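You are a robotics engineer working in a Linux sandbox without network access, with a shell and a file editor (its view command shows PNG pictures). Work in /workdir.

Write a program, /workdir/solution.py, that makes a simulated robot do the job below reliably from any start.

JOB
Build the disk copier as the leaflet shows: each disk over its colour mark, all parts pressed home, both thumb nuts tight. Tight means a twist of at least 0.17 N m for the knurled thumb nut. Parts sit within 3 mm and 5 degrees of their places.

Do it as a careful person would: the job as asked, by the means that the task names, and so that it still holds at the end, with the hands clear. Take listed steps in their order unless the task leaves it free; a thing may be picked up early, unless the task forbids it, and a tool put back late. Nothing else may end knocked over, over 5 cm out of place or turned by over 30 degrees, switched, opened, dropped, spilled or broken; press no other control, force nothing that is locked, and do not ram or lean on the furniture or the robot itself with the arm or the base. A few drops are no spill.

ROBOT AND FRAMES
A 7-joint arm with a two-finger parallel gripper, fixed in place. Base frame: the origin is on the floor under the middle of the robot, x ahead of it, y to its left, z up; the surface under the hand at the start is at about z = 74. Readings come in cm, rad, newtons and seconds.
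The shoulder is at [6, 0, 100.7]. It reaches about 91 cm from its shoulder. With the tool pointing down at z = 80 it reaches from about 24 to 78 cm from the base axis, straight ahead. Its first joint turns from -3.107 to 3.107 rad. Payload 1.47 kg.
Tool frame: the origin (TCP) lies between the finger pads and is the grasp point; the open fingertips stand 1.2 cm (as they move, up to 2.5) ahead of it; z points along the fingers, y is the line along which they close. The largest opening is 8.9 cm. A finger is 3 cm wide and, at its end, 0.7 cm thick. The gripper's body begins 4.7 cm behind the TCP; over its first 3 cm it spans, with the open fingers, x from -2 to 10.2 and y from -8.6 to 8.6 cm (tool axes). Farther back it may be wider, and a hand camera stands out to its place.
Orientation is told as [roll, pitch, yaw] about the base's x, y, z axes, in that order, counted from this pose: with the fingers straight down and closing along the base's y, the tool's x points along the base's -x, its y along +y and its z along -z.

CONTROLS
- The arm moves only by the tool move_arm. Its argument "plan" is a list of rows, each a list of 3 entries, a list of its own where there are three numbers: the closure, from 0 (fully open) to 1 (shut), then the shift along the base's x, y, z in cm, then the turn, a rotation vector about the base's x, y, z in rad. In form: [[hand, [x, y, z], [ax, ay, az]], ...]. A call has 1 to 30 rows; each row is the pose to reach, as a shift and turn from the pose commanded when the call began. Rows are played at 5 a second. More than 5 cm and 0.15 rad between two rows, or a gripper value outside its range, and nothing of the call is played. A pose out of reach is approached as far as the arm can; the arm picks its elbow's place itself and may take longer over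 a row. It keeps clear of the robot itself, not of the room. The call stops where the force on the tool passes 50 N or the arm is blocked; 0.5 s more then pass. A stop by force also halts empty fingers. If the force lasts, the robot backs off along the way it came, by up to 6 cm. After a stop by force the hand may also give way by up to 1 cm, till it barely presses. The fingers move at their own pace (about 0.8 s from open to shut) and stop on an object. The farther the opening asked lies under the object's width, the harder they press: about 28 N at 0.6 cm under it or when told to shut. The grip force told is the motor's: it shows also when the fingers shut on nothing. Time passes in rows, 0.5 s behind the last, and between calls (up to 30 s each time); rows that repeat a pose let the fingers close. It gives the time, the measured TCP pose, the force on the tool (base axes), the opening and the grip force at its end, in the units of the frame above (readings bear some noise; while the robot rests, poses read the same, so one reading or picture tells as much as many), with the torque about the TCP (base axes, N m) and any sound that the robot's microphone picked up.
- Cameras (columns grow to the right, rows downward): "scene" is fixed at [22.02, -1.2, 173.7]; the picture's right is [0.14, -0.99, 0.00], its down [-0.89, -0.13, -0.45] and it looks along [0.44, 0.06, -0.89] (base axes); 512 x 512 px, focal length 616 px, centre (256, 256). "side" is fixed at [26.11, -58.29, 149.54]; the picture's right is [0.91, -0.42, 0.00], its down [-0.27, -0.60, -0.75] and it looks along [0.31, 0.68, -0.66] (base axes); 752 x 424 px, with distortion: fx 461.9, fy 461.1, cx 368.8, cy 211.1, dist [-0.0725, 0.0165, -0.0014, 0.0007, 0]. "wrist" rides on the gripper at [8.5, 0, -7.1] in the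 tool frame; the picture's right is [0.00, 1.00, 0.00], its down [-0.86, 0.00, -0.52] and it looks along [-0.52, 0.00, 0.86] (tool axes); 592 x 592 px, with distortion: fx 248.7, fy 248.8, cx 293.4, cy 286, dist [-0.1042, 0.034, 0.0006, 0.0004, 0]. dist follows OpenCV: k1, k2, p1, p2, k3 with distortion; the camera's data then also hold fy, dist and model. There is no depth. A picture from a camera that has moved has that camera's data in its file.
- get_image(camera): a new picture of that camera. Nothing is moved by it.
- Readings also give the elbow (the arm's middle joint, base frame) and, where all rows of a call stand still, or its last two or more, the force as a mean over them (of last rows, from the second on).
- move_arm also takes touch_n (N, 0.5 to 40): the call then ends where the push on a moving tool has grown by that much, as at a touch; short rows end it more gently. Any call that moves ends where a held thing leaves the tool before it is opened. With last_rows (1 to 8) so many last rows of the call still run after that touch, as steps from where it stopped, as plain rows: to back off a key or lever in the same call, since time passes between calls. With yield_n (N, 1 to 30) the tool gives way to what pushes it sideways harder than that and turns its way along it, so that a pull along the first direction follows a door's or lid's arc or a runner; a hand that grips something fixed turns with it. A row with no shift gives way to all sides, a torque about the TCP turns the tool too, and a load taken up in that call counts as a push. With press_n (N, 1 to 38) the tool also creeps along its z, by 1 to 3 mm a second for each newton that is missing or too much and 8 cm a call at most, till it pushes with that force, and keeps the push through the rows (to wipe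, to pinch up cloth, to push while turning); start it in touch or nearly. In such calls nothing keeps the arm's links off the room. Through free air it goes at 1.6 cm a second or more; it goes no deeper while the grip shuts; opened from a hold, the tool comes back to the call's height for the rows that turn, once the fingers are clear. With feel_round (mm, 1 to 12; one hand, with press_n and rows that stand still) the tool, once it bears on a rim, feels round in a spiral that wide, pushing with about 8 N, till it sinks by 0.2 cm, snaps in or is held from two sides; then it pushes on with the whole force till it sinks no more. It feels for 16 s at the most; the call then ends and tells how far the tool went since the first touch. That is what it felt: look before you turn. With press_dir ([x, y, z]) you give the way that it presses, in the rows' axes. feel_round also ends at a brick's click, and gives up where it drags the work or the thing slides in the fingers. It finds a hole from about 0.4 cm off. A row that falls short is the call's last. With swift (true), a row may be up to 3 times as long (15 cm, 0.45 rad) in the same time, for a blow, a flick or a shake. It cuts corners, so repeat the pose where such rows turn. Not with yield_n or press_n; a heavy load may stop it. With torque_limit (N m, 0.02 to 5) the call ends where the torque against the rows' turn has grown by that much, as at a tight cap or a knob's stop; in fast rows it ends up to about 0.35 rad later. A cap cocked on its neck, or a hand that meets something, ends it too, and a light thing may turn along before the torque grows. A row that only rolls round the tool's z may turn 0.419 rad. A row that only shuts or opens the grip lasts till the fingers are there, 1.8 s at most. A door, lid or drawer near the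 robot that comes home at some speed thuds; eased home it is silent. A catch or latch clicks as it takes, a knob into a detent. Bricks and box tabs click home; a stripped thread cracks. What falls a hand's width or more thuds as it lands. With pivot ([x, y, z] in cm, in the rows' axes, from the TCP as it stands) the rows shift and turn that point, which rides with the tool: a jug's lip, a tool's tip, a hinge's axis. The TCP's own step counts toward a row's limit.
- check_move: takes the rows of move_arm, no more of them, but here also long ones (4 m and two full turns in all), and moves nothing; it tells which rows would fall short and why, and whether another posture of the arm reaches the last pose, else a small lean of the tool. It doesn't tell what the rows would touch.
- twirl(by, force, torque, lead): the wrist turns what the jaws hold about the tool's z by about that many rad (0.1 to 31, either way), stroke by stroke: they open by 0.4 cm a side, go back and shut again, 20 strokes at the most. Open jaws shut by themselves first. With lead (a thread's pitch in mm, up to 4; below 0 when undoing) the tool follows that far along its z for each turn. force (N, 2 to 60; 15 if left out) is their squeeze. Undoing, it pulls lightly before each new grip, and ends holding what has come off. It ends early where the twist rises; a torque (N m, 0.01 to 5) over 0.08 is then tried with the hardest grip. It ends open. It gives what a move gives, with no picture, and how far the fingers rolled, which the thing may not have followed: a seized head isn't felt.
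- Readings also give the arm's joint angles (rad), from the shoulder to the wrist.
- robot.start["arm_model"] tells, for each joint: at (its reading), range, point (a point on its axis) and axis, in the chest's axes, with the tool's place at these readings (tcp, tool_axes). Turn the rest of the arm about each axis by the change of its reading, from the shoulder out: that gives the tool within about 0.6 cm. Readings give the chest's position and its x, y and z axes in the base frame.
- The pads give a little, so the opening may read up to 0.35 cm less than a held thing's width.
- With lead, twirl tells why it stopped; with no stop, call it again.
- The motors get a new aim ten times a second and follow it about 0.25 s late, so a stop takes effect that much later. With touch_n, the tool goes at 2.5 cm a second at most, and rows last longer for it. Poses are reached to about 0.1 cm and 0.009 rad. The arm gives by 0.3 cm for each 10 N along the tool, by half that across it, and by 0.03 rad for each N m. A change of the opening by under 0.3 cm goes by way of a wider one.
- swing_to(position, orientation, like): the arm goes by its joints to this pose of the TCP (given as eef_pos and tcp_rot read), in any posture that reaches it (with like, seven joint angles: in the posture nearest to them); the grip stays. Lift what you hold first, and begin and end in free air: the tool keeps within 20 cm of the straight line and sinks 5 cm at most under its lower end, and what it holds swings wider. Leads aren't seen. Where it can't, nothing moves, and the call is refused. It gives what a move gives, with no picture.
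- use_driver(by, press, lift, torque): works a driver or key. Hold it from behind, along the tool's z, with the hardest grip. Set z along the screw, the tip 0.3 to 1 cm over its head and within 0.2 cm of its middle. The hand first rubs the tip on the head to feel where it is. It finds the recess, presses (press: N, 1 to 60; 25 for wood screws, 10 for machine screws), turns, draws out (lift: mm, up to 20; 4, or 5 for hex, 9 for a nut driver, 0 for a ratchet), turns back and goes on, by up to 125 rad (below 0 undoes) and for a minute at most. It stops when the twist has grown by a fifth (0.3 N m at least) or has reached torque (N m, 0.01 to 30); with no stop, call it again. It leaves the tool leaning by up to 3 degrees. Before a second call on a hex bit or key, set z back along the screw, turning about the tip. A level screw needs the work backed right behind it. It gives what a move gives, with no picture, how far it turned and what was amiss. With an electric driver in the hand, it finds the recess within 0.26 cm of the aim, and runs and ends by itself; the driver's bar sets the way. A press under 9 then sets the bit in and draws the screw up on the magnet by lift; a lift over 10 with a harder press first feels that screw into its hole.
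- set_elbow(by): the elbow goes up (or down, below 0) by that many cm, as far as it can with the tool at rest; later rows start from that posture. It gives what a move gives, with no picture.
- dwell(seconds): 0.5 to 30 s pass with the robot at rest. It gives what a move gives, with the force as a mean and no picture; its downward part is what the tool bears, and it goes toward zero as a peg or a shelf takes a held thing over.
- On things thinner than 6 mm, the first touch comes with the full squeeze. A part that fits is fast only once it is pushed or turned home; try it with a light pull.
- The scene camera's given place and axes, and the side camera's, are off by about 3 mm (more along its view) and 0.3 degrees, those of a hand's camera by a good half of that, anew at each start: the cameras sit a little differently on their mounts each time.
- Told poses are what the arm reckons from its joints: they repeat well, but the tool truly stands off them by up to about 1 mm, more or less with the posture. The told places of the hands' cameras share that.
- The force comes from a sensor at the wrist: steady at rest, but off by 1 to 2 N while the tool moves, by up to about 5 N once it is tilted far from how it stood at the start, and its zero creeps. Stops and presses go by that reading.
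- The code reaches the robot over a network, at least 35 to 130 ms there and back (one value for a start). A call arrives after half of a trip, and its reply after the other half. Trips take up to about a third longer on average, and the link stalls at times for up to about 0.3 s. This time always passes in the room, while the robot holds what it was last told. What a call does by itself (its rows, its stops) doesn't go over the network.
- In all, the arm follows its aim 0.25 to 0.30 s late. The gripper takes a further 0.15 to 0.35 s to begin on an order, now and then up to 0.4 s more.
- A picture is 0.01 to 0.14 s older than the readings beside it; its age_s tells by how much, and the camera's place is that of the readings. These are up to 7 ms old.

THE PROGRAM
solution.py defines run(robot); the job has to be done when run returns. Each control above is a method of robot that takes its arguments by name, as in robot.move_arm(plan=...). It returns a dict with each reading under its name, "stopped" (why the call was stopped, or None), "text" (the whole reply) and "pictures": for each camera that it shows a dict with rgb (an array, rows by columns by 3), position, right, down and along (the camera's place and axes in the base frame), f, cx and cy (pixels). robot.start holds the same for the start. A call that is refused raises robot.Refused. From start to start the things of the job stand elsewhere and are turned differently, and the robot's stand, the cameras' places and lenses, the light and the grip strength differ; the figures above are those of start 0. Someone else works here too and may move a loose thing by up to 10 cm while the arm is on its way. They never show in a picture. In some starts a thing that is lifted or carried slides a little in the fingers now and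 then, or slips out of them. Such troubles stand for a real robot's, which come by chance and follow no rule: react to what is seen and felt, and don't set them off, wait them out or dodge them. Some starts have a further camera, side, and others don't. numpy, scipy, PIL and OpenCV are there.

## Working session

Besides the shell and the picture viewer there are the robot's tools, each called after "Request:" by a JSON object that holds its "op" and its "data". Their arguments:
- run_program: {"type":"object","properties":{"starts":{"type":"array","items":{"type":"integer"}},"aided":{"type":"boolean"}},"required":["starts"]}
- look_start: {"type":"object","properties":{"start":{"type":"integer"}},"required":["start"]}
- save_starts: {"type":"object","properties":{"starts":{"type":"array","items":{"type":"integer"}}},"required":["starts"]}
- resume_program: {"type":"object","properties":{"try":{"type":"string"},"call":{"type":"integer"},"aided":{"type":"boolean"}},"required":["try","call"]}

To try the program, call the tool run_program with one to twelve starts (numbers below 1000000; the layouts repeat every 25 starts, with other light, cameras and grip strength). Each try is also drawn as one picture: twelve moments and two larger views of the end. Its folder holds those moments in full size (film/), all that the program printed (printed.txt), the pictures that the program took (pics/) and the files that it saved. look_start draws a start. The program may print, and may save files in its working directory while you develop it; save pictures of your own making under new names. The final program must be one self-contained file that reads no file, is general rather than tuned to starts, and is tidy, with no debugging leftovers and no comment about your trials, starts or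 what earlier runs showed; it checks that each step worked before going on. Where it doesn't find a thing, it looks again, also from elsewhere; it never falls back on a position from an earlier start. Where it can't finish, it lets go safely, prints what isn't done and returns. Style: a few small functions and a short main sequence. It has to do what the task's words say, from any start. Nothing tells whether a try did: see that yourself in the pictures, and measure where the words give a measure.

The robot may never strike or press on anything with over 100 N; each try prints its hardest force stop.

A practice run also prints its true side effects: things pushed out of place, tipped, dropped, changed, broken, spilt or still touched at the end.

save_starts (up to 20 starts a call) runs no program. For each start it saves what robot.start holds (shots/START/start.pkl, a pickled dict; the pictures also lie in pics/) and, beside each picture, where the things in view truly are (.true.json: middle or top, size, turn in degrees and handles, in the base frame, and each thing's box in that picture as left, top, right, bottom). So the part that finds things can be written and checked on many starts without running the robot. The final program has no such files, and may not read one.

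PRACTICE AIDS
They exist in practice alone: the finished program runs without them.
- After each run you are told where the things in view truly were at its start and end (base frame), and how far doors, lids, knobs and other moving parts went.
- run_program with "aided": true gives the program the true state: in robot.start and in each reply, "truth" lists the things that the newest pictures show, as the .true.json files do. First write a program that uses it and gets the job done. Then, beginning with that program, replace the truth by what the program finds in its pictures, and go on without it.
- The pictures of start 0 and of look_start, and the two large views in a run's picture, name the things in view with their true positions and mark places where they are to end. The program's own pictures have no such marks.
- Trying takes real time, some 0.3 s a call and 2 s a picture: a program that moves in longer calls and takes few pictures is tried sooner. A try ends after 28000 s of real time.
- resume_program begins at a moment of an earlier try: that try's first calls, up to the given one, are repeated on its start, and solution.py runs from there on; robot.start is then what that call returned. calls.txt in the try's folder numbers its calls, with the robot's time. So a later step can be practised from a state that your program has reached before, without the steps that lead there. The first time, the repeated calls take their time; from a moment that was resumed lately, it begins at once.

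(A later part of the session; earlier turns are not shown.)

Request:
{"op": "run_program", "data": {"starts": [800,802,804,807,810,812,814,818]}}

```text
start 800: the program ran to its end; ended at 4354 s after 1528 calls; force stops 0; side effects: none; picture: runs/032_start800/film.png
truly, at the start (base frame, cm): disk copier base middle [63.9, 3.5, 81.9], turned -91.0 degrees; ribbed guide wall middle [61.1, 26.7, 78.8], turned -88.0 degrees; ribbed guide wall middle [55.6, 26.6, 78.8], turned -88.0 degrees; square case fan middle [51.7, 6.5, 77.0], turned 169.0 degrees; white dust filter middle [49.9, 26.4, 78.3], turned 2.0 degrees; top bar middle [74.8, 4.0, 75.5], turned -90.0 degrees; copier memory module middle [74.4, -19.0, 76.3], turned -89.0 degrees; copier memory module middle [74.4, -23.0, 76.3], turned -89.0 degrees; gold heat sink middle [79.2, 6.5, 75.2], turned -58.0 degrees; black power module middle [74.0, -28.9, 74.9], turned 73.0 degrees; purple boot stick middle [57.8, -13.9, 77.2], turned -89.0 degrees; red disk caddy middle [69.9, 25.8, 80.1], turned -88.0 degrees; orange disk caddy middle [69.8, 32.9, 80.1], turned -88.0 degrees; yellow disk caddy middle [70.1, 21.0, 80.1], turned -88.0 degrees; green disk caddy middle [69.9, 28.2, 80.1], turned -88.0 degrees; blue disk caddy middle [70.0, 23.4, 80.1], turned -88.0 degrees
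truly, at the end (base frame, cm): disk copier base middle [63.9, 3.5, 81.9], turned -91.0 degrees; ribbed guide wall middle [67.4, 4.3, 79.4], turned -91.0 degrees; ribbed guide wall middle [60.4, 4.3, 79.4], turned 89.0 degrees; square case fan middle [64.0, 10.9, 79.5], turned 89.0 degrees; white dust filter middle [64.0, 13.3, 80.4], turned 89.0 degrees; top bar middle [74.8, 4.0, 75.5], turned -90.0 degrees; copier memory module middle [63.8, -2.1, 78.2], turned -91.0 degrees; copier memory module middle [63.8, -4.0, 78.2], turned -90.0 degrees; gold heat sink middle [66.6, -6.3, 77.7], turned -1.0 degrees; black power module middle [61.0, -6.3, 77.6], turned 89.0 degrees; purple boot stick middle [60.6, 14.8, 78.9], turned -90.0 degrees; red disk caddy middle [63.9, 8.5, 82.9], turned -91.0 degrees; orange disk caddy middle [63.9, 6.8, 82.9], turned -91.0 degrees; yellow disk caddy middle [63.9, 5.1, 82.9], turned -91.0 degrees; green disk caddy middle [63.9, 3.4, 82.9], turned -91.0 degrees; blue disk caddy middle [63.9, 1.7, 82.9], turned -91.0 degrees
Trouble with the heat sink: it slipped out of the fingers.
Trouble with the front wall: it slipped out of the fingers.
Trouble with the front wall: the front wall is not where it was.
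Trouble with the front wall: the fingers cannot get at the front wall.
Trouble with the blue disk: it slipped out of the fingers.
Trouble with the white disk: it slipped out of the fingers.
Trouble with the white disk: the white disk was not found.
Trouble with the white disk: the white disk is not where it was.
Trouble with the white disk: the white disk was not found.
Trouble with the white disk: the white disk was not found.
Trouble with the white disk: the white disk was not found.
Stopped, since the white disk could not be fitted. Not done: white disk, top bar, left nut, right nut.

start 802: the program ran to its end; ended at 1648 s after 614 calls; force stops 0; side effects: none; picture: runs/032_start802/film.png
truly, at the start (base frame, cm): disk copier base middle [43.4, -10.6, 81.9], turned -180.0 degrees; ribbed guide wall middle [61.5, 11.9, 78.8], turned -94.0 degrees; ribbed guide wall middle [56.0, 12.2, 78.8], turned -94.0 degrees; square case fan middle [42.2, -22.0, 77.0], turned 77.0 degrees; white dust filter middle [50.3, 12.6, 78.3], turned -4.0 degrees; top bar middle [65.5, -11.3, 75.5], turned -85.0 degrees; copier memory module middle [69.3, -35.0, 76.3], turned -90.0 degrees; copier memory module middle [69.3, -39.0, 76.3], turned -90.0 degrees; gold heat sink middle [57.0, -46.7, 75.2], turned -7.0 degrees; black power module middle [64.5, -6.7, 76.7], turned 171.0 degrees; purple boot stick middle [52.8, -29.6, 77.2], turned -90.0 degrees; red disk caddy middle [70.2, 10.1, 80.1], turned -94.0 degrees; orange disk caddy middle [70.6, 17.3, 80.1], turned -94.0 degrees; yellow disk caddy middle [69.9, 5.3, 80.1], turned -94.0 degrees; green disk caddy middle [70.3, 12.5, 80.1], turned -94.0 degrees; blue disk caddy middle [70.0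, 7.7, 80.1], turned -94.0 degrees
truly, at the end (base frame, cm): disk copier base middle [43.4, -10.6, 81.9], turned -180.0 degrees; ribbed guide wall middle [44.1, -14.1, 79.4], turned -180.0 degrees; ribbed guide wall middle [44.1, -7.1, 79.4], turned 0.0 degrees; square case fan middle [50.8, -10.5, 79.5], turned 1.0 degrees; white dust filter middle [53.1, -10.5, 80.4], turned -179.0 degrees; top bar middle [43.3, -10.5, 89.0], turned 1.0 degrees; copier memory module middle [37.8, -10.6, 78.2], turned -180.0 degrees; copier memory module middle [35.9, -10.6, 78.2], turned -180.0 degrees; gold heat sink middle [33.6, -13.4, 77.7], turned 1.0 degrees; black power module middle [33.6, -7.8, 77.6], turned -180.0 degrees; purple boot stick middle [54.7, -7.1, 78.9], turned 0.0 degrees; red disk caddy middle [48.4, -10.5, 82.9], turned -180.0 degrees; orange disk caddy middle [46.7, -10.5, 82.9], turned -180.0 degrees; yellow disk caddy middle [45.0, -10.6, 82.9], turned -180.0 degrees; green disk caddy middle [43.3, -10.6, 82.9], turned -179.0 degrees; blue disk caddy middle [41.6, -10.6, 82.9], turned -180.0 degrees
The copier is built, and both nuts are tight.

start 804: the program ran to its end; ended at 1660 s after 624 calls; force stops 0; side effects: none; picture: runs/032_start804/film.png
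truly, at the start (base frame, cm): disk copier base middle [58.4, -5.9, 81.9], turned -87.0 degrees; ribbed guide wall middle [63.2, 17.1, 78.8], turned -87.0 degrees; ribbed guide wall middle [57.7, 16.8, 78.8], turned -87.0 degrees; square case fan middle [45.7, -26.1, 77.0], turned -37.0 degrees; white dust filter middle [52.0, 16.4, 78.3], turned 3.0 degrees; top bar middle [69.8, -6.0, 75.5], turned -90.0 degrees; copier memory module middle [69.3, -30.0, 76.3], turned -90.0 degrees; copier memory module middle [69.3, -34.0, 76.3], turned -90.0 degrees; gold heat sink middle [48.0, -9.2, 75.0], turned -178.0 degrees; black power module middle [52.6, -39.8, 74.9], turned 82.0 degrees; purple boot stick middle [52.8, -24.6, 77.2], turned -90.0 degrees; red disk caddy middle [72.0, 16.4, 80.1], turned -87.0 degrees; orange disk caddy middle [71.6, 23.6, 80.1], turned -87.0 degrees; yellow disk caddy middle [72.3, 11.6, 80.1], turned -87.0 degrees; green disk caddy middle [71.9, 18.8, 80.1], turned -87.0 degrees; blue disk caddy middle [72.2, 14.0, 80.1], turned -87.0 degrees
truly, at the end (base frame, cm): disk copier base middle [58.4, -5.9, 81.9], turned -87.0 degrees; ribbed guide wall middle [61.9, -4.9, 79.4], turned -87.0 degrees; ribbed guide wall middle [54.9, -5.3, 79.4], turned 93.0 degrees; square case fan middle [58.0, 1.5, 79.5], turned -87.0 degrees; white dust filter middle [57.9, 3.8, 80.4], turned -87.0 degrees; top bar middle [58.5, -6.0, 89.0], turned -87.0 degrees; copier memory module middle [58.7, -11.5, 78.2], turned -87.0 degrees; copier memory module middle [58.8, -13.4, 78.2], turned -87.0 degrees; gold heat sink middle [61.7, -15.6, 77.7], turned 3.0 degrees; black power module middle [56.2, -15.8, 77.6], turned 93.0 degrees; purple boot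 stick middle [54.5, 5.2, 79.1], turned 93.0 degrees; red disk caddy middle [58.2, -0.9, 82.9], turned -87.0 degrees; orange disk caddy middle [58.3, -2.6, 82.9], turned -87.0 degrees; yellow disk caddy middle [58.4, -4.3, 82.9], turned -87.0 degrees; green disk caddy middle [58.4, -6.0, 82.9], turned -87.0 degrees; blue disk caddy middle [58.5, -7.7, 82.9], turned -87.0 degrees
The copier is built, and both nuts are tight.

start 807: the program ran to its end; ended at 1601 s after 584 calls; force stops 0; side effects: none; picture: runs/032_start807/film.png
truly, at the start (base frame, cm): disk copier base middle [56.8, -6.0, 81.9], turned -90.0 degrees; ribbed guide wall middle [62.5, 17.6, 78.8], turned -90.0 degrees; ribbed guide wall middle [57.0, 17.6, 78.8], turned -90.0 degrees; square case fan middle [65.3, -42.1, 77.0], turned -4.0 degrees; white dust filter middle [51.3, 17.6, 78.3], turned 0.0 degrees; top bar middle [68.6, -5.9, 75.5], turned -85.0 degrees; copier memory module middle [69.3, -29.4, 76.3], turned -90.0 degrees; copier memory module middle [69.3, -33.4, 76.3], turned -90.0 degrees; gold heat sink middle [64.7, -5.8, 75.0], turned -92.0 degrees; black power module middle [48.4, -8.7, 74.9], turned -26.0 degrees; purple boot stick middle [52.8, -23.8, 77.2], turned -90.0 degrees; red disk caddy middle [71.3, 16.4, 80.1], turned -90.0 degrees; orange disk caddy middle [71.3, 23.6, 80.1], turned -90.0 degrees; yellow disk caddy middle [71.3, 11.6, 80.1], turned -90.0 degrees; green disk caddy middle [71.3, 18.8, 80.1], turned -90.0 degrees; blue disk caddy middle [71.3, 14.0, 80.1], turned -90.0 degrees
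truly, at the end (base frame, cm): disk copier base middle [56.8, -6.0, 81.9], turned -90.0 degrees; ribbed guide wall middle [60.3, -5.2, 79.4], turned -90.0 degrees; ribbed guide wall middle [53.3, -5.2, 79.4], turned 90.0 degrees; square case fan middle [56.8, 1.4, 79.5], turned 90.0 degrees; white dust filter middle [56.8, 3.8, 80.4], turned -90.0 degrees; top bar middle [56.8, -6.1, 89.0], turned 90.0 degrees; copier memory module middle [56.8, -11.6, 78.2], turned -90.0 degrees; copier memory module middle [56.8, -13.5, 78.2], turned -90.0 degrees; gold heat sink middle [59.6, -15.8, 77.7], turned -180.0 degrees; black power module middle [54.0, -15.8, 77.6], turned -90.0 degrees; purple boot stick middle [53.4, 5.3, 78.9], turned -90.0 degrees; red disk caddy middle [56.8, -1.0, 82.9], turned -90.0 degrees; orange disk caddy middle [56.8, -2.7, 82.9], turned -90.0 degrees; yellow disk caddy middle [56.8, -4.4, 82.9], turned -90.0 degrees; green disk caddy middle [56.8, -6.1, 82.9], turned -90.0 degrees; blue disk caddy middle [56.8, -7.8, 82.9], turned -90.0 degrees
The copier is built, and both nuts are tight.

start 810: the program ran to its end; ended at 2099 s after 805 calls; force stops 0; side effects: none; picture: runs/032_start810/film.png
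truly, at the start (base frame, cm): disk copier base middle [43.7, 5.8, 81.9], turned 4.0 degrees; ribbed guide wall middle [62.5, 22.6, 78.8], turned -90.0 degrees; ribbed guide wall middle [57.0, 22.6, 78.8], turned -90.0 degrees; square case fan middle [44.7, -7.8, 77.0], turned -78.0 degrees; white dust filter middle [51.3, 22.6, 78.3], turned 0.0 degrees; top bar middle [65.4, -1.0, 75.5], turned -85.0 degrees; copier memory module middle [64.3, -25.2, 76.3], turned -91.0 degrees; copier memory module middle [64.2, -29.2, 76.3], turned -91.0 degrees; gold heat sink middle [46.7, -35.6, 75.0], turned 63.0 degrees; black power module middle [70.7, -5.2, 75.1], turned 7.0 degrees; purple boot stick middle [47.9, -19.3, 77.2], turned -91.0 degrees; red disk caddy middle [71.3, 21.4, 80.1], turned -90.0 degrees; orange disk caddy middle [71.3, 28.6, 80.1], turned -90.0 degrees; yellow disk caddy middle [71.3, 16.6, 80.1], turned -90.0 degrees; green disk caddy middle [71.3, 23.8, 80.1], turned -90.0 degrees; blue disk caddy middle [71.3, 19.0, 80.1], turned -90.0 degrees
truly, at the end (base frame, cm): disk copier base middle [43.7, 5.8, 81.9], turned 4.0 degrees; ribbed guide wall middle [42.7, 9.3, 79.4], turned 4.0 degrees; ribbed guide wall middle [43.2, 2.3, 79.4], turned -176.0 degrees; square case fan middle [36.4, 5.3, 79.5], turned 4.0 degrees; white dust filter middle [34.0, 5.1, 80.4], turned 4.0 degrees; top bar middle [43.8, 5.8, 89.0], turned -175.0 degrees; copier memory module middle [49.3, 6.2, 78.2], turned 4.0 degrees; copier memory module middle [51.2, 6.4, 78.2], turned 4.0 degrees; gold heat sink middle [53.3, 9.3, 77.7], turned 95.0 degrees; black power module middle [53.7, 3.8, 77.6], turned -176.0 degrees; purple boot stick middle [32.7, 1.6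, 78.9], turned 4.0 degrees; red disk caddy middle [38.8, 5.5, 82.9], turned 4.0 degrees; orange disk caddy middle [40.5, 5.6, 82.9], turned 4.0 degrees; yellow disk caddy middle [42.1, 5.7, 82.9], turned 4.0 degrees; green disk caddy middle [43.8, 5.8, 82.9], turned 5.0 degrees; blue disk caddy middle [45.5, 6.0, 82.9], turned 4.0 degrees
Trouble with the right nut: the fingers cannot get at the right nut.
Trouble with the right nut: the fingers cannot get at the right nut.
Trouble with the right nut: the fingers cannot get at the right nut.
Trouble with the right nut: the fingers cannot get at the right nut.
Trouble with the right nut: the fingers cannot get at the right nut.
Trouble with the right nut: the fingers cannot get at the right nut.
Stopped, since the right nut could not be fitted. Not done: right nut.

start 812: the program ran to its end; ended at 1935 s after 733 calls; force stops 0; side effects: none; picture: runs/032_start812/film.png
truly, at the start (base frame, cm): disk copier base middle [42.8, 3.7, 81.9], turned -100.0 degrees; ribbed guide wall middle [60.5, 27.9, 78.8], turned -90.0 degrees; ribbed guide wall middle [55.0, 27.9, 78.8], turned -90.0 degrees; square case fan middle [70.5, -31.8, 77.0], turned -94.0 degrees; white dust filter middle [49.3, 28.0, 78.3], turned 0.0 degrees; top bar middle [67.5, 4.0, 75.5], turned -80.0 degrees; copier memory module middle [68.3, -19.5, 76.3], turned -89.0 degrees; copier memory module middle [68.3, -23.5, 76.3], turned -89.0 degrees; gold heat sink middle [63.2, -33.2, 75.0], turned -93.0 degrees; black power module middle [56.3, 0.9, 74.9], turned 54.0 degrees; purple boot stick middle [51.6, -14.4, 77.2], turned -89.0 degrees; red disk caddy middle [69.2, 26.6, 80.1], turned -90.0 degrees;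 orange disk caddy middle [69.3, 33.8, 80.1], turned -90.0 degrees; yellow disk caddy middle [69.2, 21.8, 80.1], turned -90.0 degrees; green disk caddy middle [69.3, 29.0, 80.1], turned -90.0 degrees; blue disk caddy middle [69.2, 24.2, 80.1], turned -90.0 degrees
truly, at the end (base frame, cm): disk copier base middle [42.8, 3.7, 81.9], turned -100.0 degrees; ribbed guide wall middle [46.4, 3.9, 79.4], turned -100.0 degrees; ribbed guide wall middle [39.5, 5.1, 79.4], turned 80.0 degrees; square case fan middle [44.1, 11.0, 79.5], turned 80.0 degrees; white dust filter middle [44.6, 13.3, 80.4], turned 79.0 degrees; top bar middle [42.8, 3.7, 89.0], turned 80.0 degrees; copier memory module middle [41.8, -1.8, 78.2], turned -100.0 degrees; copier memory module middle [41.5, -3.7, 78.2], turned -100.0 degrees; gold heat sink middle [43.8, -6.4, 77.7], turned 170.0 degrees; black power module middle [38.3, -5.5, 77.6], turned 80.0 degrees; purple boot stick middle [41.5, 15.4, 78.9], turned 80.0 degrees; red disk caddy middle [43.7, 8.6, 82.9], turned -100.0 degrees; orange disk caddy middle [43.4, 6.9, 82.9], turned -100.0 degrees; yellow disk caddy middle [43.1, 5.3, 82.9], turned -100.0 degrees; green disk caddy middle [42.8, 3.6, 82.9], turned -100.0 degrees; blue disk caddy middle [42.5, 1.9, 82.9], turned -100.0 degrees
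Trouble with the power module: the power module is not where it was.
The copier is built, and both nuts are tight.

start 814: the program ran to its end; ended at 2079 s after 771 calls; force stops 0; side effects: none; picture: runs/032_start814/film.png
truly, at the start (base frame, cm): disk copier base middle [47.0, 2.9, 81.9], turned 161.0 degrees; ribbed guide wall middle [61.8, 21.5, 78.8], turned -91.0 degrees; ribbed guide wall middle [56.3, 21.6, 78.8], turned -91.0 degrees; square case fan middle [43.1, -24.3, 77.0], turned -160.0 degrees; white dust filter middle [50.6, 21.8, 78.3], turned -1.0 degrees; top bar middle [71.6, -1.6, 75.5], turned -90.0 degrees; copier memory module middle [69.3, -25.0, 76.3], turned -90.0 degrees; copier memory module middle [69.3, -29.0, 76.3], turned -90.0 degrees; gold heat sink middle [41.3, -14.9, 75.0], turned -96.0 degrees; black power module middle [46.6, -34.3, 74.9], turned 14.0 degrees; purple boot stick middle [52.8, -19.6, 77.2], turned -90.0 degrees; red disk caddy middle [70.5, 20.1, 80.1], turned -91.0 degrees; orange disk caddy middle [70.7, 27.3, 80.1], turned -91.0 degrees; yellow disk caddy middle [70.4, 15.3, 80.1], turned -91.0 degrees; green disk caddy middle [70.6, 22.5, 80.1], turned -91.0 degrees; blue disk caddy middle [70.5, 17.7, 80.1], turned -91.0 degrees
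truly, at the end (base frame, cm): disk copier base middle [47.0, 2.9, 81.9], turned 161.0 degrees; ribbed guide wall middle [46.6, -0.7, 79.4], turned 161.0 degrees; ribbed guide wall middle [48.9, 5.9, 79.4], turned -19.0 degrees; square case fan middle [54.0, 0.5, 79.5], turned -19.0 degrees; white dust filter middle [56.2, -0.3, 80.4], turned 161.0 degrees; top bar middle [47.0, 2.9, 89.0], turned -19.0 degrees; copier memory module middle [41.7, 4.7, 78.2], turned 161.0 degrees; copier memory module middle [39.9, 5.3, 78.2], turned 161.0 degrees; gold heat sink middle [36.8, 3.4, 77.7], turned -109.0 degrees; black power module middle [38.7, 8.7, 77.6], turned 161.0 degrees; purple boot stick middle [58.8, 2.4, 78.9], turned -19.0 degrees; red disk caddy middle [51.7, 1.2, 82.9], turned 161.0 degrees; orange disk caddy middle [50.1, 1.8, 82.9], turned 161.0 degrees; yellow disk caddy middle [48.5, 2.3, 82.9], turned 161.0 degrees; green disk caddy middle [46.9, 2.9, 82.9], turned 161.0 degrees; blue disk caddy middle [45.3, 3.4, 82.9], turned 161.0 degrees
Trouble with the power module: the power module is not where it was.
The copier is built, and both nuts are tight.

start 818: the program ran to its end; ended at 2576 s after 789 calls; force stops 0; side effects: none; picture: runs/032_start818/film.png
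truly, at the start (base frame, cm): disk copier base middle [38.6, -5.1, 81.9], turned -7.0 degrees; ribbed guide wall middle [62.5, 22.6, 78.8], turned -90.0 degrees; ribbed guide wall middle [57.0, 22.6, 78.8], turned -90.0 degrees; square case fan middle [59.2, 2.2, 77.0], turned -93.0 degrees; white dust filter middle [51.3, 22.6, 78.3], turned 0.0 degrees; top bar middle [69.0, -0.3, 75.5], turned -88.0 degrees; copier memory module middle [69.1, -24.8, 76.3], turned -88.0 degrees; copier memory module middle [69.2, -28.8, 76.3], turned -88.0 degrees; gold heat sink middle [61.4, 8.8, 75.0], turned -70.0 degrees; black power module middle [68.2, -12.6, 76.7], turned 164.0 degrees; purple boot stick middle [52.4, -19.9, 77.2], turned -88.0 degrees; red disk caddy middle [71.3, 21.4, 80.1], turned -90.0 degrees; orange disk caddy middle [71.3, 28.6, 80.1], turned -90.0 degrees; yellow disk caddy middle [71.3, 16.6, 80.1], turned -90.0 degrees; green disk caddy middle [71.3, 23.8, 80.1], turned -90.0 degrees; blue disk caddy middle [71.3, 19.0, 80.1], turned -90.0 degrees
truly, at the end (base frame, cm): disk copier base middle [38.6, -5.1, 81.9], turned -7.0 degrees; ribbed guide wall middle [62.5, 22.6, 78.8], turned -90.0 degrees; ribbed guide wall middle [57.0, 22.6, 78.8], turned -90.0 degrees; square case fan middle [59.2, 2.2, 77.0], turned -93.0 degrees; white dust filter middle [51.3, 22.6, 78.3], turned 0.0 degrees; top bar middle [69.0, -0.3, 75.5], turned -88.0 degrees; copier memory module middle [69.1, -24.7, 76.3], turned -88.0 degrees; copier memory module middle [71.6, -18.4, 76.0], turned -66.0 degrees; gold heat sink middle [48.7, -3.5, 77.7], turned 83.0 degrees; black power module middle [48.0, -9.0, 77.6], turned -7.0 degrees; purple boot stick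 middle [52.4, -19.8, 77.2], turned -88.0 degrees; red disk caddy middle [71.3, 21.4, 80.1], turned -90.0 degrees; orange disk caddy middle [71.3, 28.6, 80.1], turned -90.0 degrees; yellow disk caddy middle [71.3, 16.6, 80.1], turned -90.0 degrees; green disk caddy middle [71.3, 23.8, 80.1], turned -90.0 degrees; blue disk caddy middle [71.3, 19.0, 80.1], turned -90.0 degrees
Trouble with the outer memory: it slipped out of the fingers.
Trouble with the outer memory: the outer memory was not found.
Trouble with the outer memory: the outer memory was not found.
Trouble with the outer memory: the outer memory was not found.
Trouble with the outer memory: the outer memory was not found.
Trouble with the outer memory: the outer memory was not found.
Stopped, since the outer memory could not be fitted. Not done: outer memory, inner memory, fan, boot stick, dust filter, front wall, back wall, red disk, orange disk, yellow disk, green disk, blue disk, white disk, top bar, left nut, right nut.
```

```bash
cd /workdir && ls && wc -l src/*.py
```

```text
__pycache__
b0.pkl
ba.py
build.sh
cal0.pkl
copier.py
dev.py
dev_exec.py
dm.py
drops.py
drops2.py
dv.py
dx.py
ev.sh
ex.py
fd.py
fitb.py
full.py
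ih.py
j0.pkl
jf.py
lg.sh
m0.py
ov.py
pics
runs
shots
solution.py
solution_031.py
src
src_old_0000
src_old_0230
src_old_0430
src_old_0630
src_old_0750
src_old_0910
src_old_1050
src_old_2132
st.py
start0
sv.py
t1.py
t10.py
t11.py
t12.py
t2.py
t20.py
t21.py
t22.py
t23.py
t24.py
t25.py
t26.py
t27.py
t27m.py
t28.py
t29.py
t3.py
t30.py
t31.py
t32.py
t33.py
t34.py
t35.py
t4.py
t40.py
t41.py
t42.py
t43.py
t44.py
t45.py
t46.py
t47.py
t48.py
t5.py
t50.py
t51.py
t52.py
t53.py
t54.py
t55.py
t56.py
t57.py
t58.py
t59.py
t6.py
t60.py
t61.py
t62.py
t63.py
t64.py
t65.py
t66.py
t67.py
t68.py
t69.py
t7.py
t70.py
t71.py
t72.py
t73.py
t8.py
t9.py
tr.py
tw.py
v
  159 src/10_geometry.py
  195 src/20_parts.py
  181 src/30_vision.py
  178 src/35_find.py
  149 src/40_arm.py
  255 src/50_plan.py
  327 src/55_scout.py
  223 src/60_job.py
  170 src/70_main.py
 1837 total
```

```bash
cd /workdir && cat src/10_geometry.py src/20_parts.py
```

```text
"""Builds the disk copier: finds the parts, fits them in the leaflet's order, tightens the nuts.

Lengths are in cm, angles in rad. A pose is a 4 x 4 matrix; a part's frame has its origin in the
middle of its underside and the axes of the copier's base when the part is fitted.
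"""
import itertools
from collections import namedtuple

import cv2
import numpy as np
from scipy import ndimage, optimize
from scipy.spatial.transform import Rotation

PI = np.pi
X, Y, Z = np.eye(3)
DOWN = np.diag([-1.0, 1.0, -1.0, 1.0])
RANDOM = np.random.default_rng(0)
BOX_EDGES = [(i, i | bit) for i in range(8) for bit in (1, 2, 4) if not i & bit]


class Trouble(Exception):
    """A step did not work."""


# ---------------------------------------------------------------- geometry

def shift(*offset):
    pose = np.eye(4)
    pose[:3, 3] = np.hstack(offset)
    return pose


def turn(vector):
    pose = np.eye(4)
    pose[:3, :3] = Rotation.from_rotvec(vector).as_matrix()
    return pose


def flat(x, y, z, yaw):
    return shift(x, y, z) @ turn(yaw * Z)


def frame(origin, axes):
    pose = shift(origin)
    u, _, vt = np.linalg.svd(np.transpose(axes))
    pose[:3, :3] = u @ vt
    return pose


def inverse(pose):
    return np.linalg.inv(pose)


def apply(pose, points):
    return np.asarray(points) @ pose[:3, :3].T + pose[:3, 3]


def unit(vectors):
    return vectors / (np.linalg.norm(vectors, axis=-1, keepdims=True) + 1e-12)


def rotation_between(a, b):
    return Rotation.from_matrix(b[..., :3, :3] @ np.swapaxes(a[..., :3, :3], -1, -2)).as_rotvec()


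def step_between(a, b):
    """The shift and the turn that lead from one pose to another."""
    return np.r_[(b - a)[:3, 3], rotation_between(a, b)]


def nearly(a, b, distance, angle):
    return (np.linalg.norm((a - b)[..., :3, 3], axis=-1) < distance) & (np.linalg.norm(rotation_between(a, b), axis=-1) < angle)


def heading(vector):
    return np.arctan2(vector[..., 1], vector[..., 0])


def wrap(angle):
    return (angle + PI) % (2 * PI) - PI


class Boxes(namedtuple("Boxes", "poses halves")):
    """A solid made of boxes."""

    def at(self, pose):
        return Boxes(pose @ self.poses, self.halves)

    def corners(self):
        signs = np.array(list(itertools.product((-1, 1), repeat=3)))
        local = signs * self.halves[:, None]
        return (local @ self.poses[:, :3, :3].swapaxes(1, 2) + self.poses[:, None, :3, 3]).reshape(-1, 3)


def union(solids):
    solids = list(solids)
    return Boxes(np.concatenate([s.poses for s in solids]), np.concatenate([s.halves for s in solids]))


def box(x, y, z):
    """The box that spans three ranges; a single number stands for the range from minus it to it."""
    spans = np.array([(-r, r) if np.isscalar(r) else sorted(r) for r in (x, y, z)], float)
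    return Boxes(shift(spans.mean(1))[None], np.diff(spans).T / 2)


def cylinder(radius, z, x=0.0, y=0.0):
    slat = box(radius * np.cos(PI / 8), radius * np.sin(PI / 8), z)
    return union(slat.at(flat(x, y, 0, k * PI / 4)) for k in range(4))


def span(solid):
    heights = solid.corners()[:, 2]
    return heights.min(), heights.max()


def distances(points, solid):
    """How far each point is from each of a solid's boxes."""
    axes = solid.poses[:, :3, :3]
    local = (points @ np.hstack(axes)).reshape(*points.shape[:-1], len(axes), 3) - np.einsum("oi,oij->oj", solid.poses[:, :3, 3], axes)
    return np.linalg.norm(np.maximum(abs(local) - solid.halves, 0), axis=-1)


def gap(poses, halves, others, reach=1.5):
    """For each of n placings of a solid, given as (n, m, 4, 4) poses, its distance from others."""
    n, m, o = np.nonzero(distances(poses[..., :3, 3], others) < np.linalg.norm(halves, axis=1)[:, None] + reach)
    a, b = poses[n, m, :3, :3].swapaxes(1, 2), others.poses[o, :3, :3].swapaxes(1, 2)
    axes = np.concatenate([a, b, unit(np.cross(a[:, :, None], b[:, None]).reshape(-1, 9, 3) + 1e-6 * a[:, :1])], axis=1)
    apart = (abs(axes @ (poses[n, m] - others.poses[o])[:, :3, 3:]) - abs(axes @ a.swapaxes(1, 2)) @ halves[m, :, None]
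             - abs(axes @ b.swapaxes(1, 2)) @ others.halves[o, :, None])
    result = np.full(len(poses), reach)
    np.minimum.at(result, n, apart[..., 0].max(axis=1, initial=-99))
    return result


def ray_hits(origins, steps, solids, shrink=0.0):
    """The share of each step at which it enters the first of the solids; inf where it meets none."""
    axes = solids.poses[:, :3, :3]
    start = np.einsum("...oi,oij->...oj", np.asarray(origins)[..., None, :] - solids.poses[:, :3, 3], axes)
    step = np.einsum("...i,oij->...oj", steps, axes) + 1e-12
    halves = np.maximum(solids.halves - shrink, 0)
    near, far = (-np.sign(step) * halves - start) / step, (np.sign(step) * halves - start) / step
    enter, leave = near.max(-1), far.min(-1)
    return np.where((enter < leave) & (enter > 0), enter, np.inf).min(-1)


def outline(solid):
    """The edges of a solid's boxes, as pairs of points."""
    edges = solid.corners().reshape(-1, 8, 3)[:, BOX_EDGES].reshape(-1, 2, 3)
    edges = np.unique(edges.round(4), axis=0)
    return edges[np.linalg.norm(edges[:, 1] - edges[:, 0], axis=1) > 1e-3]


def ring(radius, x, y, z, count=12):
    angles = np.linspace(0, 2 * PI, count + 1)
    radius = radius / np.cos(PI / count)
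    points = np.c_[x + radius * np.cos(angles), y + radius * np.sin(angles), np.full(count + 1, z)]
    return np.stack([points[:-1], points[1:]], axis=1)


# ---------------------------------------------------------------- the kit

# solid: what it fills; edges: what shows of it; grips: solids with the axis to pinch them along;
# alike: the turns that leave it the same; marks: eight points on its top that lack its colour, and eight that have it.
Shape = namedtuple("Shape", "solid edges colour grips alike marks", defaults=((), (np.eye(4),), np.zeros((0, 3))))
HALF_TURNS = [turn(k * PI * Z) for k in range(2)]
QUARTER_TURNS = [turn(k * PI / 2 * Z) for k in range(4)]
ATTITUDES = [turn(k * PI / 2 * axis) for k, axis in ((0, X), (1, X), (-1, X), (1, Y), (-1, Y), (2, X))]
DISK_COLOURS = ("red", "orange", "yellow", "green", "blue", "white")
NUTS, WALLS = ("left nut", "right nut"), ("front wall", "back wall")
LOOSE = ("fan", "power module", "heat sink", *NUTS)
LEAFLETS = ("first leaflet", "second leaflet", "third leaflet")
DISK_X = -5.02 + 1.7 * np.arange(6)
POST_X, POST_TOP, STUD_TOP = 12.0, 14.7, 15.9
TABLE, BOARD, SLAB, RESTS = 74.0, 2.48, 1.8, 1.2
WIDEST = 8.9
PITCH = 0.08

# Where each part ends on the base, in the leaflet's order; mouth is the height at which it enters, and glides
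# is how far above its seat it may be left to its guides where the fingers have no room farther down.
Seat = namedtuple("Seat", "x y z yaw mouth snaps glides", defaults=(False, 0))
SEATS = {
    "power module": Seat(9.8, -2.8, 2.7, 0, 3.1, True), "heat sink": Seat(9.8, 2.8, 2.7, 0, 3.1, True),
    "outer memory": Seat(7.5, 0, 2.7, 0, 3.2, True), "inner memory": Seat(5.6, 0, 2.7, 0, 3.2, True),
    "fan": Seat(-7.43, 0, 2.5, 0, 3.7),
    "boot stick": Seat(-11.35, -3.41, 2.7, 0, 3.3, True), "dust filter": Seat(-9.82, 0, 2.5, 0, 3.85),
    "front wall": Seat(-0.77, -3.72, 1.1, PI, 2.5), "back wall": Seat(-0.77, 3.72, 1.1, 0, 2.5),
    **{f"{colour} disk": Seat(x, 0, 3.12, 0, 9.9, True, 1.3) for colour, x in zip(DISK_COLOURS, DISK_X)},
    "top bar": Seat(0, 0, POST_TOP, 0, STUD_TOP, False, 0.6),
    "left nut": Seat(-POST_X, 0, POST_TOP + 0.6, 0, STUD_TOP),
    "right nut": Seat(POST_X, 0, POST_TOP + 0.6, 0, STUD_TOP),
}


def edges_of(*solids):
    return np.concatenate([outline(solid) for solid in solids])


def patch(x, y, z, half_x, half_y):
    return box((x - half_x, x + half_x), (y - half_y, y + half_y), (z, z))


def face_ring(radius, x, z):
    return ring(radius, 0, z, x, 16)[..., [2, 0, 1]]


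def base_shape():
    rims = [(9.8, 2.8, 3.09, 1.48, 1.49), (9.8, -2.8, 3.07, 1.4, 1.79), (7.5, 0, 3.16, 0.37, 3.69),
            (5.6, 0, 3.16, 0.37, 3.69), (-7.52, 0, 3.65, 0.97, 3.31), (-9.9, 0, 3.83, 0.485, 3.41),
            (-11.47, -3.44, 3.29, 0.46, 0.9)]
    marks = [patch(x, -4.68, BOARD, 0.5, 0.37) for x in DISK_X]
    tongues = [patch(x, -0.7, 3.045, 0.11, 1.51) for x in DISK_X]
    slots = [patch(-0.78, y, BOARD, 5.25, 0.22) for y in (-3.77, 3.77)]
    body = box(12.91, 4.95, (0, BOARD - 0.03))
    sockets = [box((x - a, x + a), (y - b, y + b), (0, z)) for x, y, z, a, b in rims]
    posts = [cylinder(r, (0, z), x) for x in (-POST_X, POST_X) for r, z in ((0.63, POST_TOP), (0.27, STUD_TOP))]
    rings = [ring(r, x, 0, z) for x in (-POST_X, POST_X) for r, z in ((0.6, POST_TOP), (0.15, STUD_TOP))]
    edges = edges_of(body, *marks, *tongues, *slots, *(patch(*rim) for rim in rims))
    return Shape(union([body, *sockets, *posts]), np.concatenate([edges, *rings]), "dark")


def block_shape(x, y, z, colour, alike, prints=()):
    body = box(x / 2, y / 2, z)
    grips = [(body, axis) for axis in range(3) if 2 * body.halves[0, axis] < WIDEST - 1]
    return Shape(body, np.concatenate([outline(body), *prints]), colour, grips, alike)


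def tabbed_shape(thick, wide, high, tab, top, colour, alike, prints):
    """A plate with a tab on its upper edge."""
    body, lug = box(thick / 2, wide / 2, (0, high)), box(thick / 2, tab, (high, top))
    path = [(-wide / 2, 0), (-wide / 2, high), (tab[0], high), (tab[0], top), (tab[1], top), (tab[1], high),
            (wide / 2, high), (wide / 2, 0)]
    a, b = (np.c_[np.full(8, side * thick / 2), path] for side in (-1, 1))
    edges = [np.stack(pair, axis=1) for pair in ((a, b), (a, np.roll(a, 1, 0)), (b, np.roll(b, 1, 0)))]
    both = union([body, lug])
    return Shape(both, np.concatenate(edges + prints), colour, [(body, 1), (lug, 1), (both, 0)], alike)


def disk_shape(colour):
    panels = [box((x, x), 3.09, (0.3, 9.3)) for x in (-0.47, 0.47)] + [box((0.47, 0.47), 2.6, (2.55, 8.46))]
    look = "pale" if colour == "white" else f"{colour} frame"
    return tabbed_shape(0.94, 7.0, 10.0, (-2.86, -0.56), 11.47, look, [np.eye(4)], [edges_of(*panels)])


def power_shape():
    caps = [ring(0.39, 0, y, 1.8, 8) for y in (-0.7, 0.7)]
    marks = np.concatenate([ring(r, 0, y, 1.8, 4)[:, 0] for r in (0.1, 0.47) for y in (-0.7, 0.7)])
    return block_shape(2.2, 3.0, (0, 1.8), "black", HALF_TURNS, caps)._replace(marks=marks)


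def sink_shape():
    rows = (-0.78, -0.26, 0.26, 0.78)
    slits = union(box((1.2, 1.2), (y - 0.08, y + 0.08), (0.4, 2.0)) for y in rows)
    sides = [outline(slits.at(quarter)) for quarter in QUARTER_TURNS]
    tops = [outline(patch(0, y, 2.0, 1.2, 0.08).at(quarter)) for y in rows for quarter in QUARTER_TURNS[:2]]
    return block_shape(2.4, 2.4, (0, 2.0), "gold", QUARTER_TURNS, sides + tops)


def memory_shape():
    card = box(0.06, 3.4, (0, 3.0))
    chips = [box(0.14, (y - 0.66, y + 0.66), (0.9, 2.78)) for y in (-2.47, -0.83, 0.83, 2.47)]
    contacts = [box(0.07, y, (0, 0.5)) for y in ((-3.25, 0.85), (1.05, 3.25))]
    body = box(0.15, 3.4, (0, 3.0))
    return Shape(union([card, *chips]), edges_of(card, *chips, *contacts), "black", [(body, 1), (body, 0)])


def stick_shape():
    plug = box(0.22, 0.6, (0, 1.14))
    shape = block_shape(0.78, 1.64, (1.14, 4.46), "purple", HALF_TURNS, [outline(plug)])
    return shape._replace(solid=union([shape.solid, plug]))


def wall_shape():
    plate = box(5.2, 0.2, (0, 8.8))
    ribs = [box((max(x - 0.3, -5.2), min(x + 0.3, 5.2)), (-0.6, -0.1), (2.2, 8.25)) for x in np.arange(-3, 4) * 1.7]
    edges = np.concatenate([outline(plate), np.minimum(edges_of(*ribs), (9, -0.2, 9))])
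    seams = (abs(edges[..., 0].mean(1)) > 5.1) & (edges[..., 1] == -0.2).all(1)
    return Shape(union([plate, *ribs]), edges[~seams], "grey", [(box(5.2, (-0.6, 0.2), (0, 8.8)), 1)])


def nut_shape():
    rings = [ring(r, 0, 0, z, count) for z in (0, 1.2) for r, count in ((1.2, 16), (0.26, 6))]
    body = cylinder(1.2, (0, 1.2))
    return Shape(body, np.concatenate(rings), "gold", [(box(0.4, 1.2, (0, 1.2)), 1), (body, 2)],
                 [turn(k * PI / 6 * Z) for k in range(6)], np.concatenate([ring(r, 0, 0, 1.2, 8)[:, 0] for r in (0.08, 0.7)]))


def slab_shape(*prints):
    body = box(7.34, 13.45, (0, SLAB))
    return Shape(body, edges_of(body, *prints), "beige")


def leaflet_shape():
    sheet = box(21, (0, 0.3), (0, 29.7)).at(turn(-0.51 * X))
    return Shape(sheet, outline(sheet), "paper")


SHAPES = {
    **dict.fromkeys(LEAFLETS, leaflet_shape()),
    "battery": Shape(box(11.4, 3.1, (0, 3.1)), None, "dark"),
    "cell holder": Shape(union([box(1.85, 4.25, (0, 1.4)), box(1.0, 3.4, (1.4, 2.5))]), None, "pink"),
    "bar rests": Shape(union([box(7.75, 1, (-RESTS, -0.8)), *(box((x - 0.6, x + 0.6), 3, (-RESTS, 0)) for x in (-7.75, 7.75))]),
                       None, "beige"),
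    "base": base_shape(),
    "rack": slab_shape(),
    "tray": slab_shape(patch(-4.5, 7.0, SLAB, 0.79, 3.07)),
    "power module": power_shape(),
    "heat sink": sink_shape(),
    "outer memory": memory_shape(), "inner memory": memory_shape(),
    "fan": block_shape(1.5, 6.0, (0, 6.0), "black", HALF_TURNS,
                       [face_ring(r, side * x, 3.0) for r, x in ((2.77, 0.75), (1.05, 0.75)) for side in (-1, 1)]),
    "boot stick": stick_shape(),
    "dust filter": tabbed_shape(0.46, 6.16, 6.18, (-1.06, 1.06), 7.78, "white", HALF_TURNS,
                                [face_ring(2.67, x, 3.0) for x in (-0.23, 0.23)]),
    "back wall": wall_shape(), "front wall": wall_shape(),
    **{f"{colour} disk": disk_shape(colour) for colour in DISK_COLOURS},
    "top bar": block_shape(26.2, 4.78, (0, 0.6), "dark", HALF_TURNS,
                           [ring(0.33, x, 0, 0.6, 8) for x in (-POST_X, POST_X)]),
    "left nut": nut_shape(), "right nut": nut_shape(),
}

MARKS = np.array([[(x + k, -4.68, BOARD) for k in (-0.2, 0, 0.2)] for x in DISK_X])      # the base's colour marks
RACK_FRONT = box(7.34, (-13.45, 5.5), (0, SLAB))      # what the disks leave in sight of the rack

# The slots of the rack and the tray, in their frames.
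FAN_SLOT = flat(-4.5, 7.0, 0.4, 0)
DISK_SLOTS = [flat(x, 9.0, 0.4, 0) for x in 2.4 * (np.arange(6) - 2.5)]
SLOTS = {
    "back wall": ("rack", flat(0, 0.5, 0.4, 0)), "front wall": ("rack", flat(0, -5.0, 0.4, 0)),
    "dust filter": ("rack", flat(0, -11.0, 0.4, PI / 2)), "boot stick": ("tray", flat(-5.0, -9.5, 1.0, 0)),
    "inner memory": ("tray", flat(0.5, 7.0, 0.8, 0)), "outer memory": ("tray", flat(4.5, 7.0, 0.8, 0)),
}


LENS = frame([8.5, 0, -7.05], [Y, [-0.856, 0, -0.517], [-0.517, 0, 0.856]])      # the camera in the tool frame


def fingertip(opening):
    """How far the fingertips stand ahead of the TCP."""
    return np.sqrt(5.14 ** 2 - (opening / 2 - 1) ** 2) - 2.59


def hand_solid(inner, outer=None):
    """The gripper and its camera in the tool frame, for all openings from inner to outer."""
    outer = inner if outer is None else outer
    tip, a, b = max(fingertip(inner), fingertip(outer)), inner / 2, outer / 2
    finger = union([box(1.5, (a, b + 0.7), (tip - 4.7, tip)), box(0.85, (a, b + 1.4), (tip - 4.7, tip - 1.0)),
                    box(1.4, (a, b + 1.7), (-5, tip - 3.9)), box(1.4, (a, b + 3.3), (-6, tip - 5.0)),
                    box(1.4, (a, 5.1 + 0.41 * outer), (-9, tip - 6.0))])
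    body = [box((-2.1, 3.0), 5.2, (-7.7, -4.7)), box((-2.6, 3.2), 5.2, (-10, -7.7)), box((-3.1, 3.5), 5.0, (-12.5, -10)),
            box(3.75, 4.7, (-29, -12.5)), box((-5.7, -3), 1.55, (-11.4, -8.15)),
            box((7.0, 10.8), 1.5, (-10.4, -6.4)), box((3, 8), 0.6, (-12.8, -9))]
    return union([finger, finger.at(turn(PI * Z)), *body])
```

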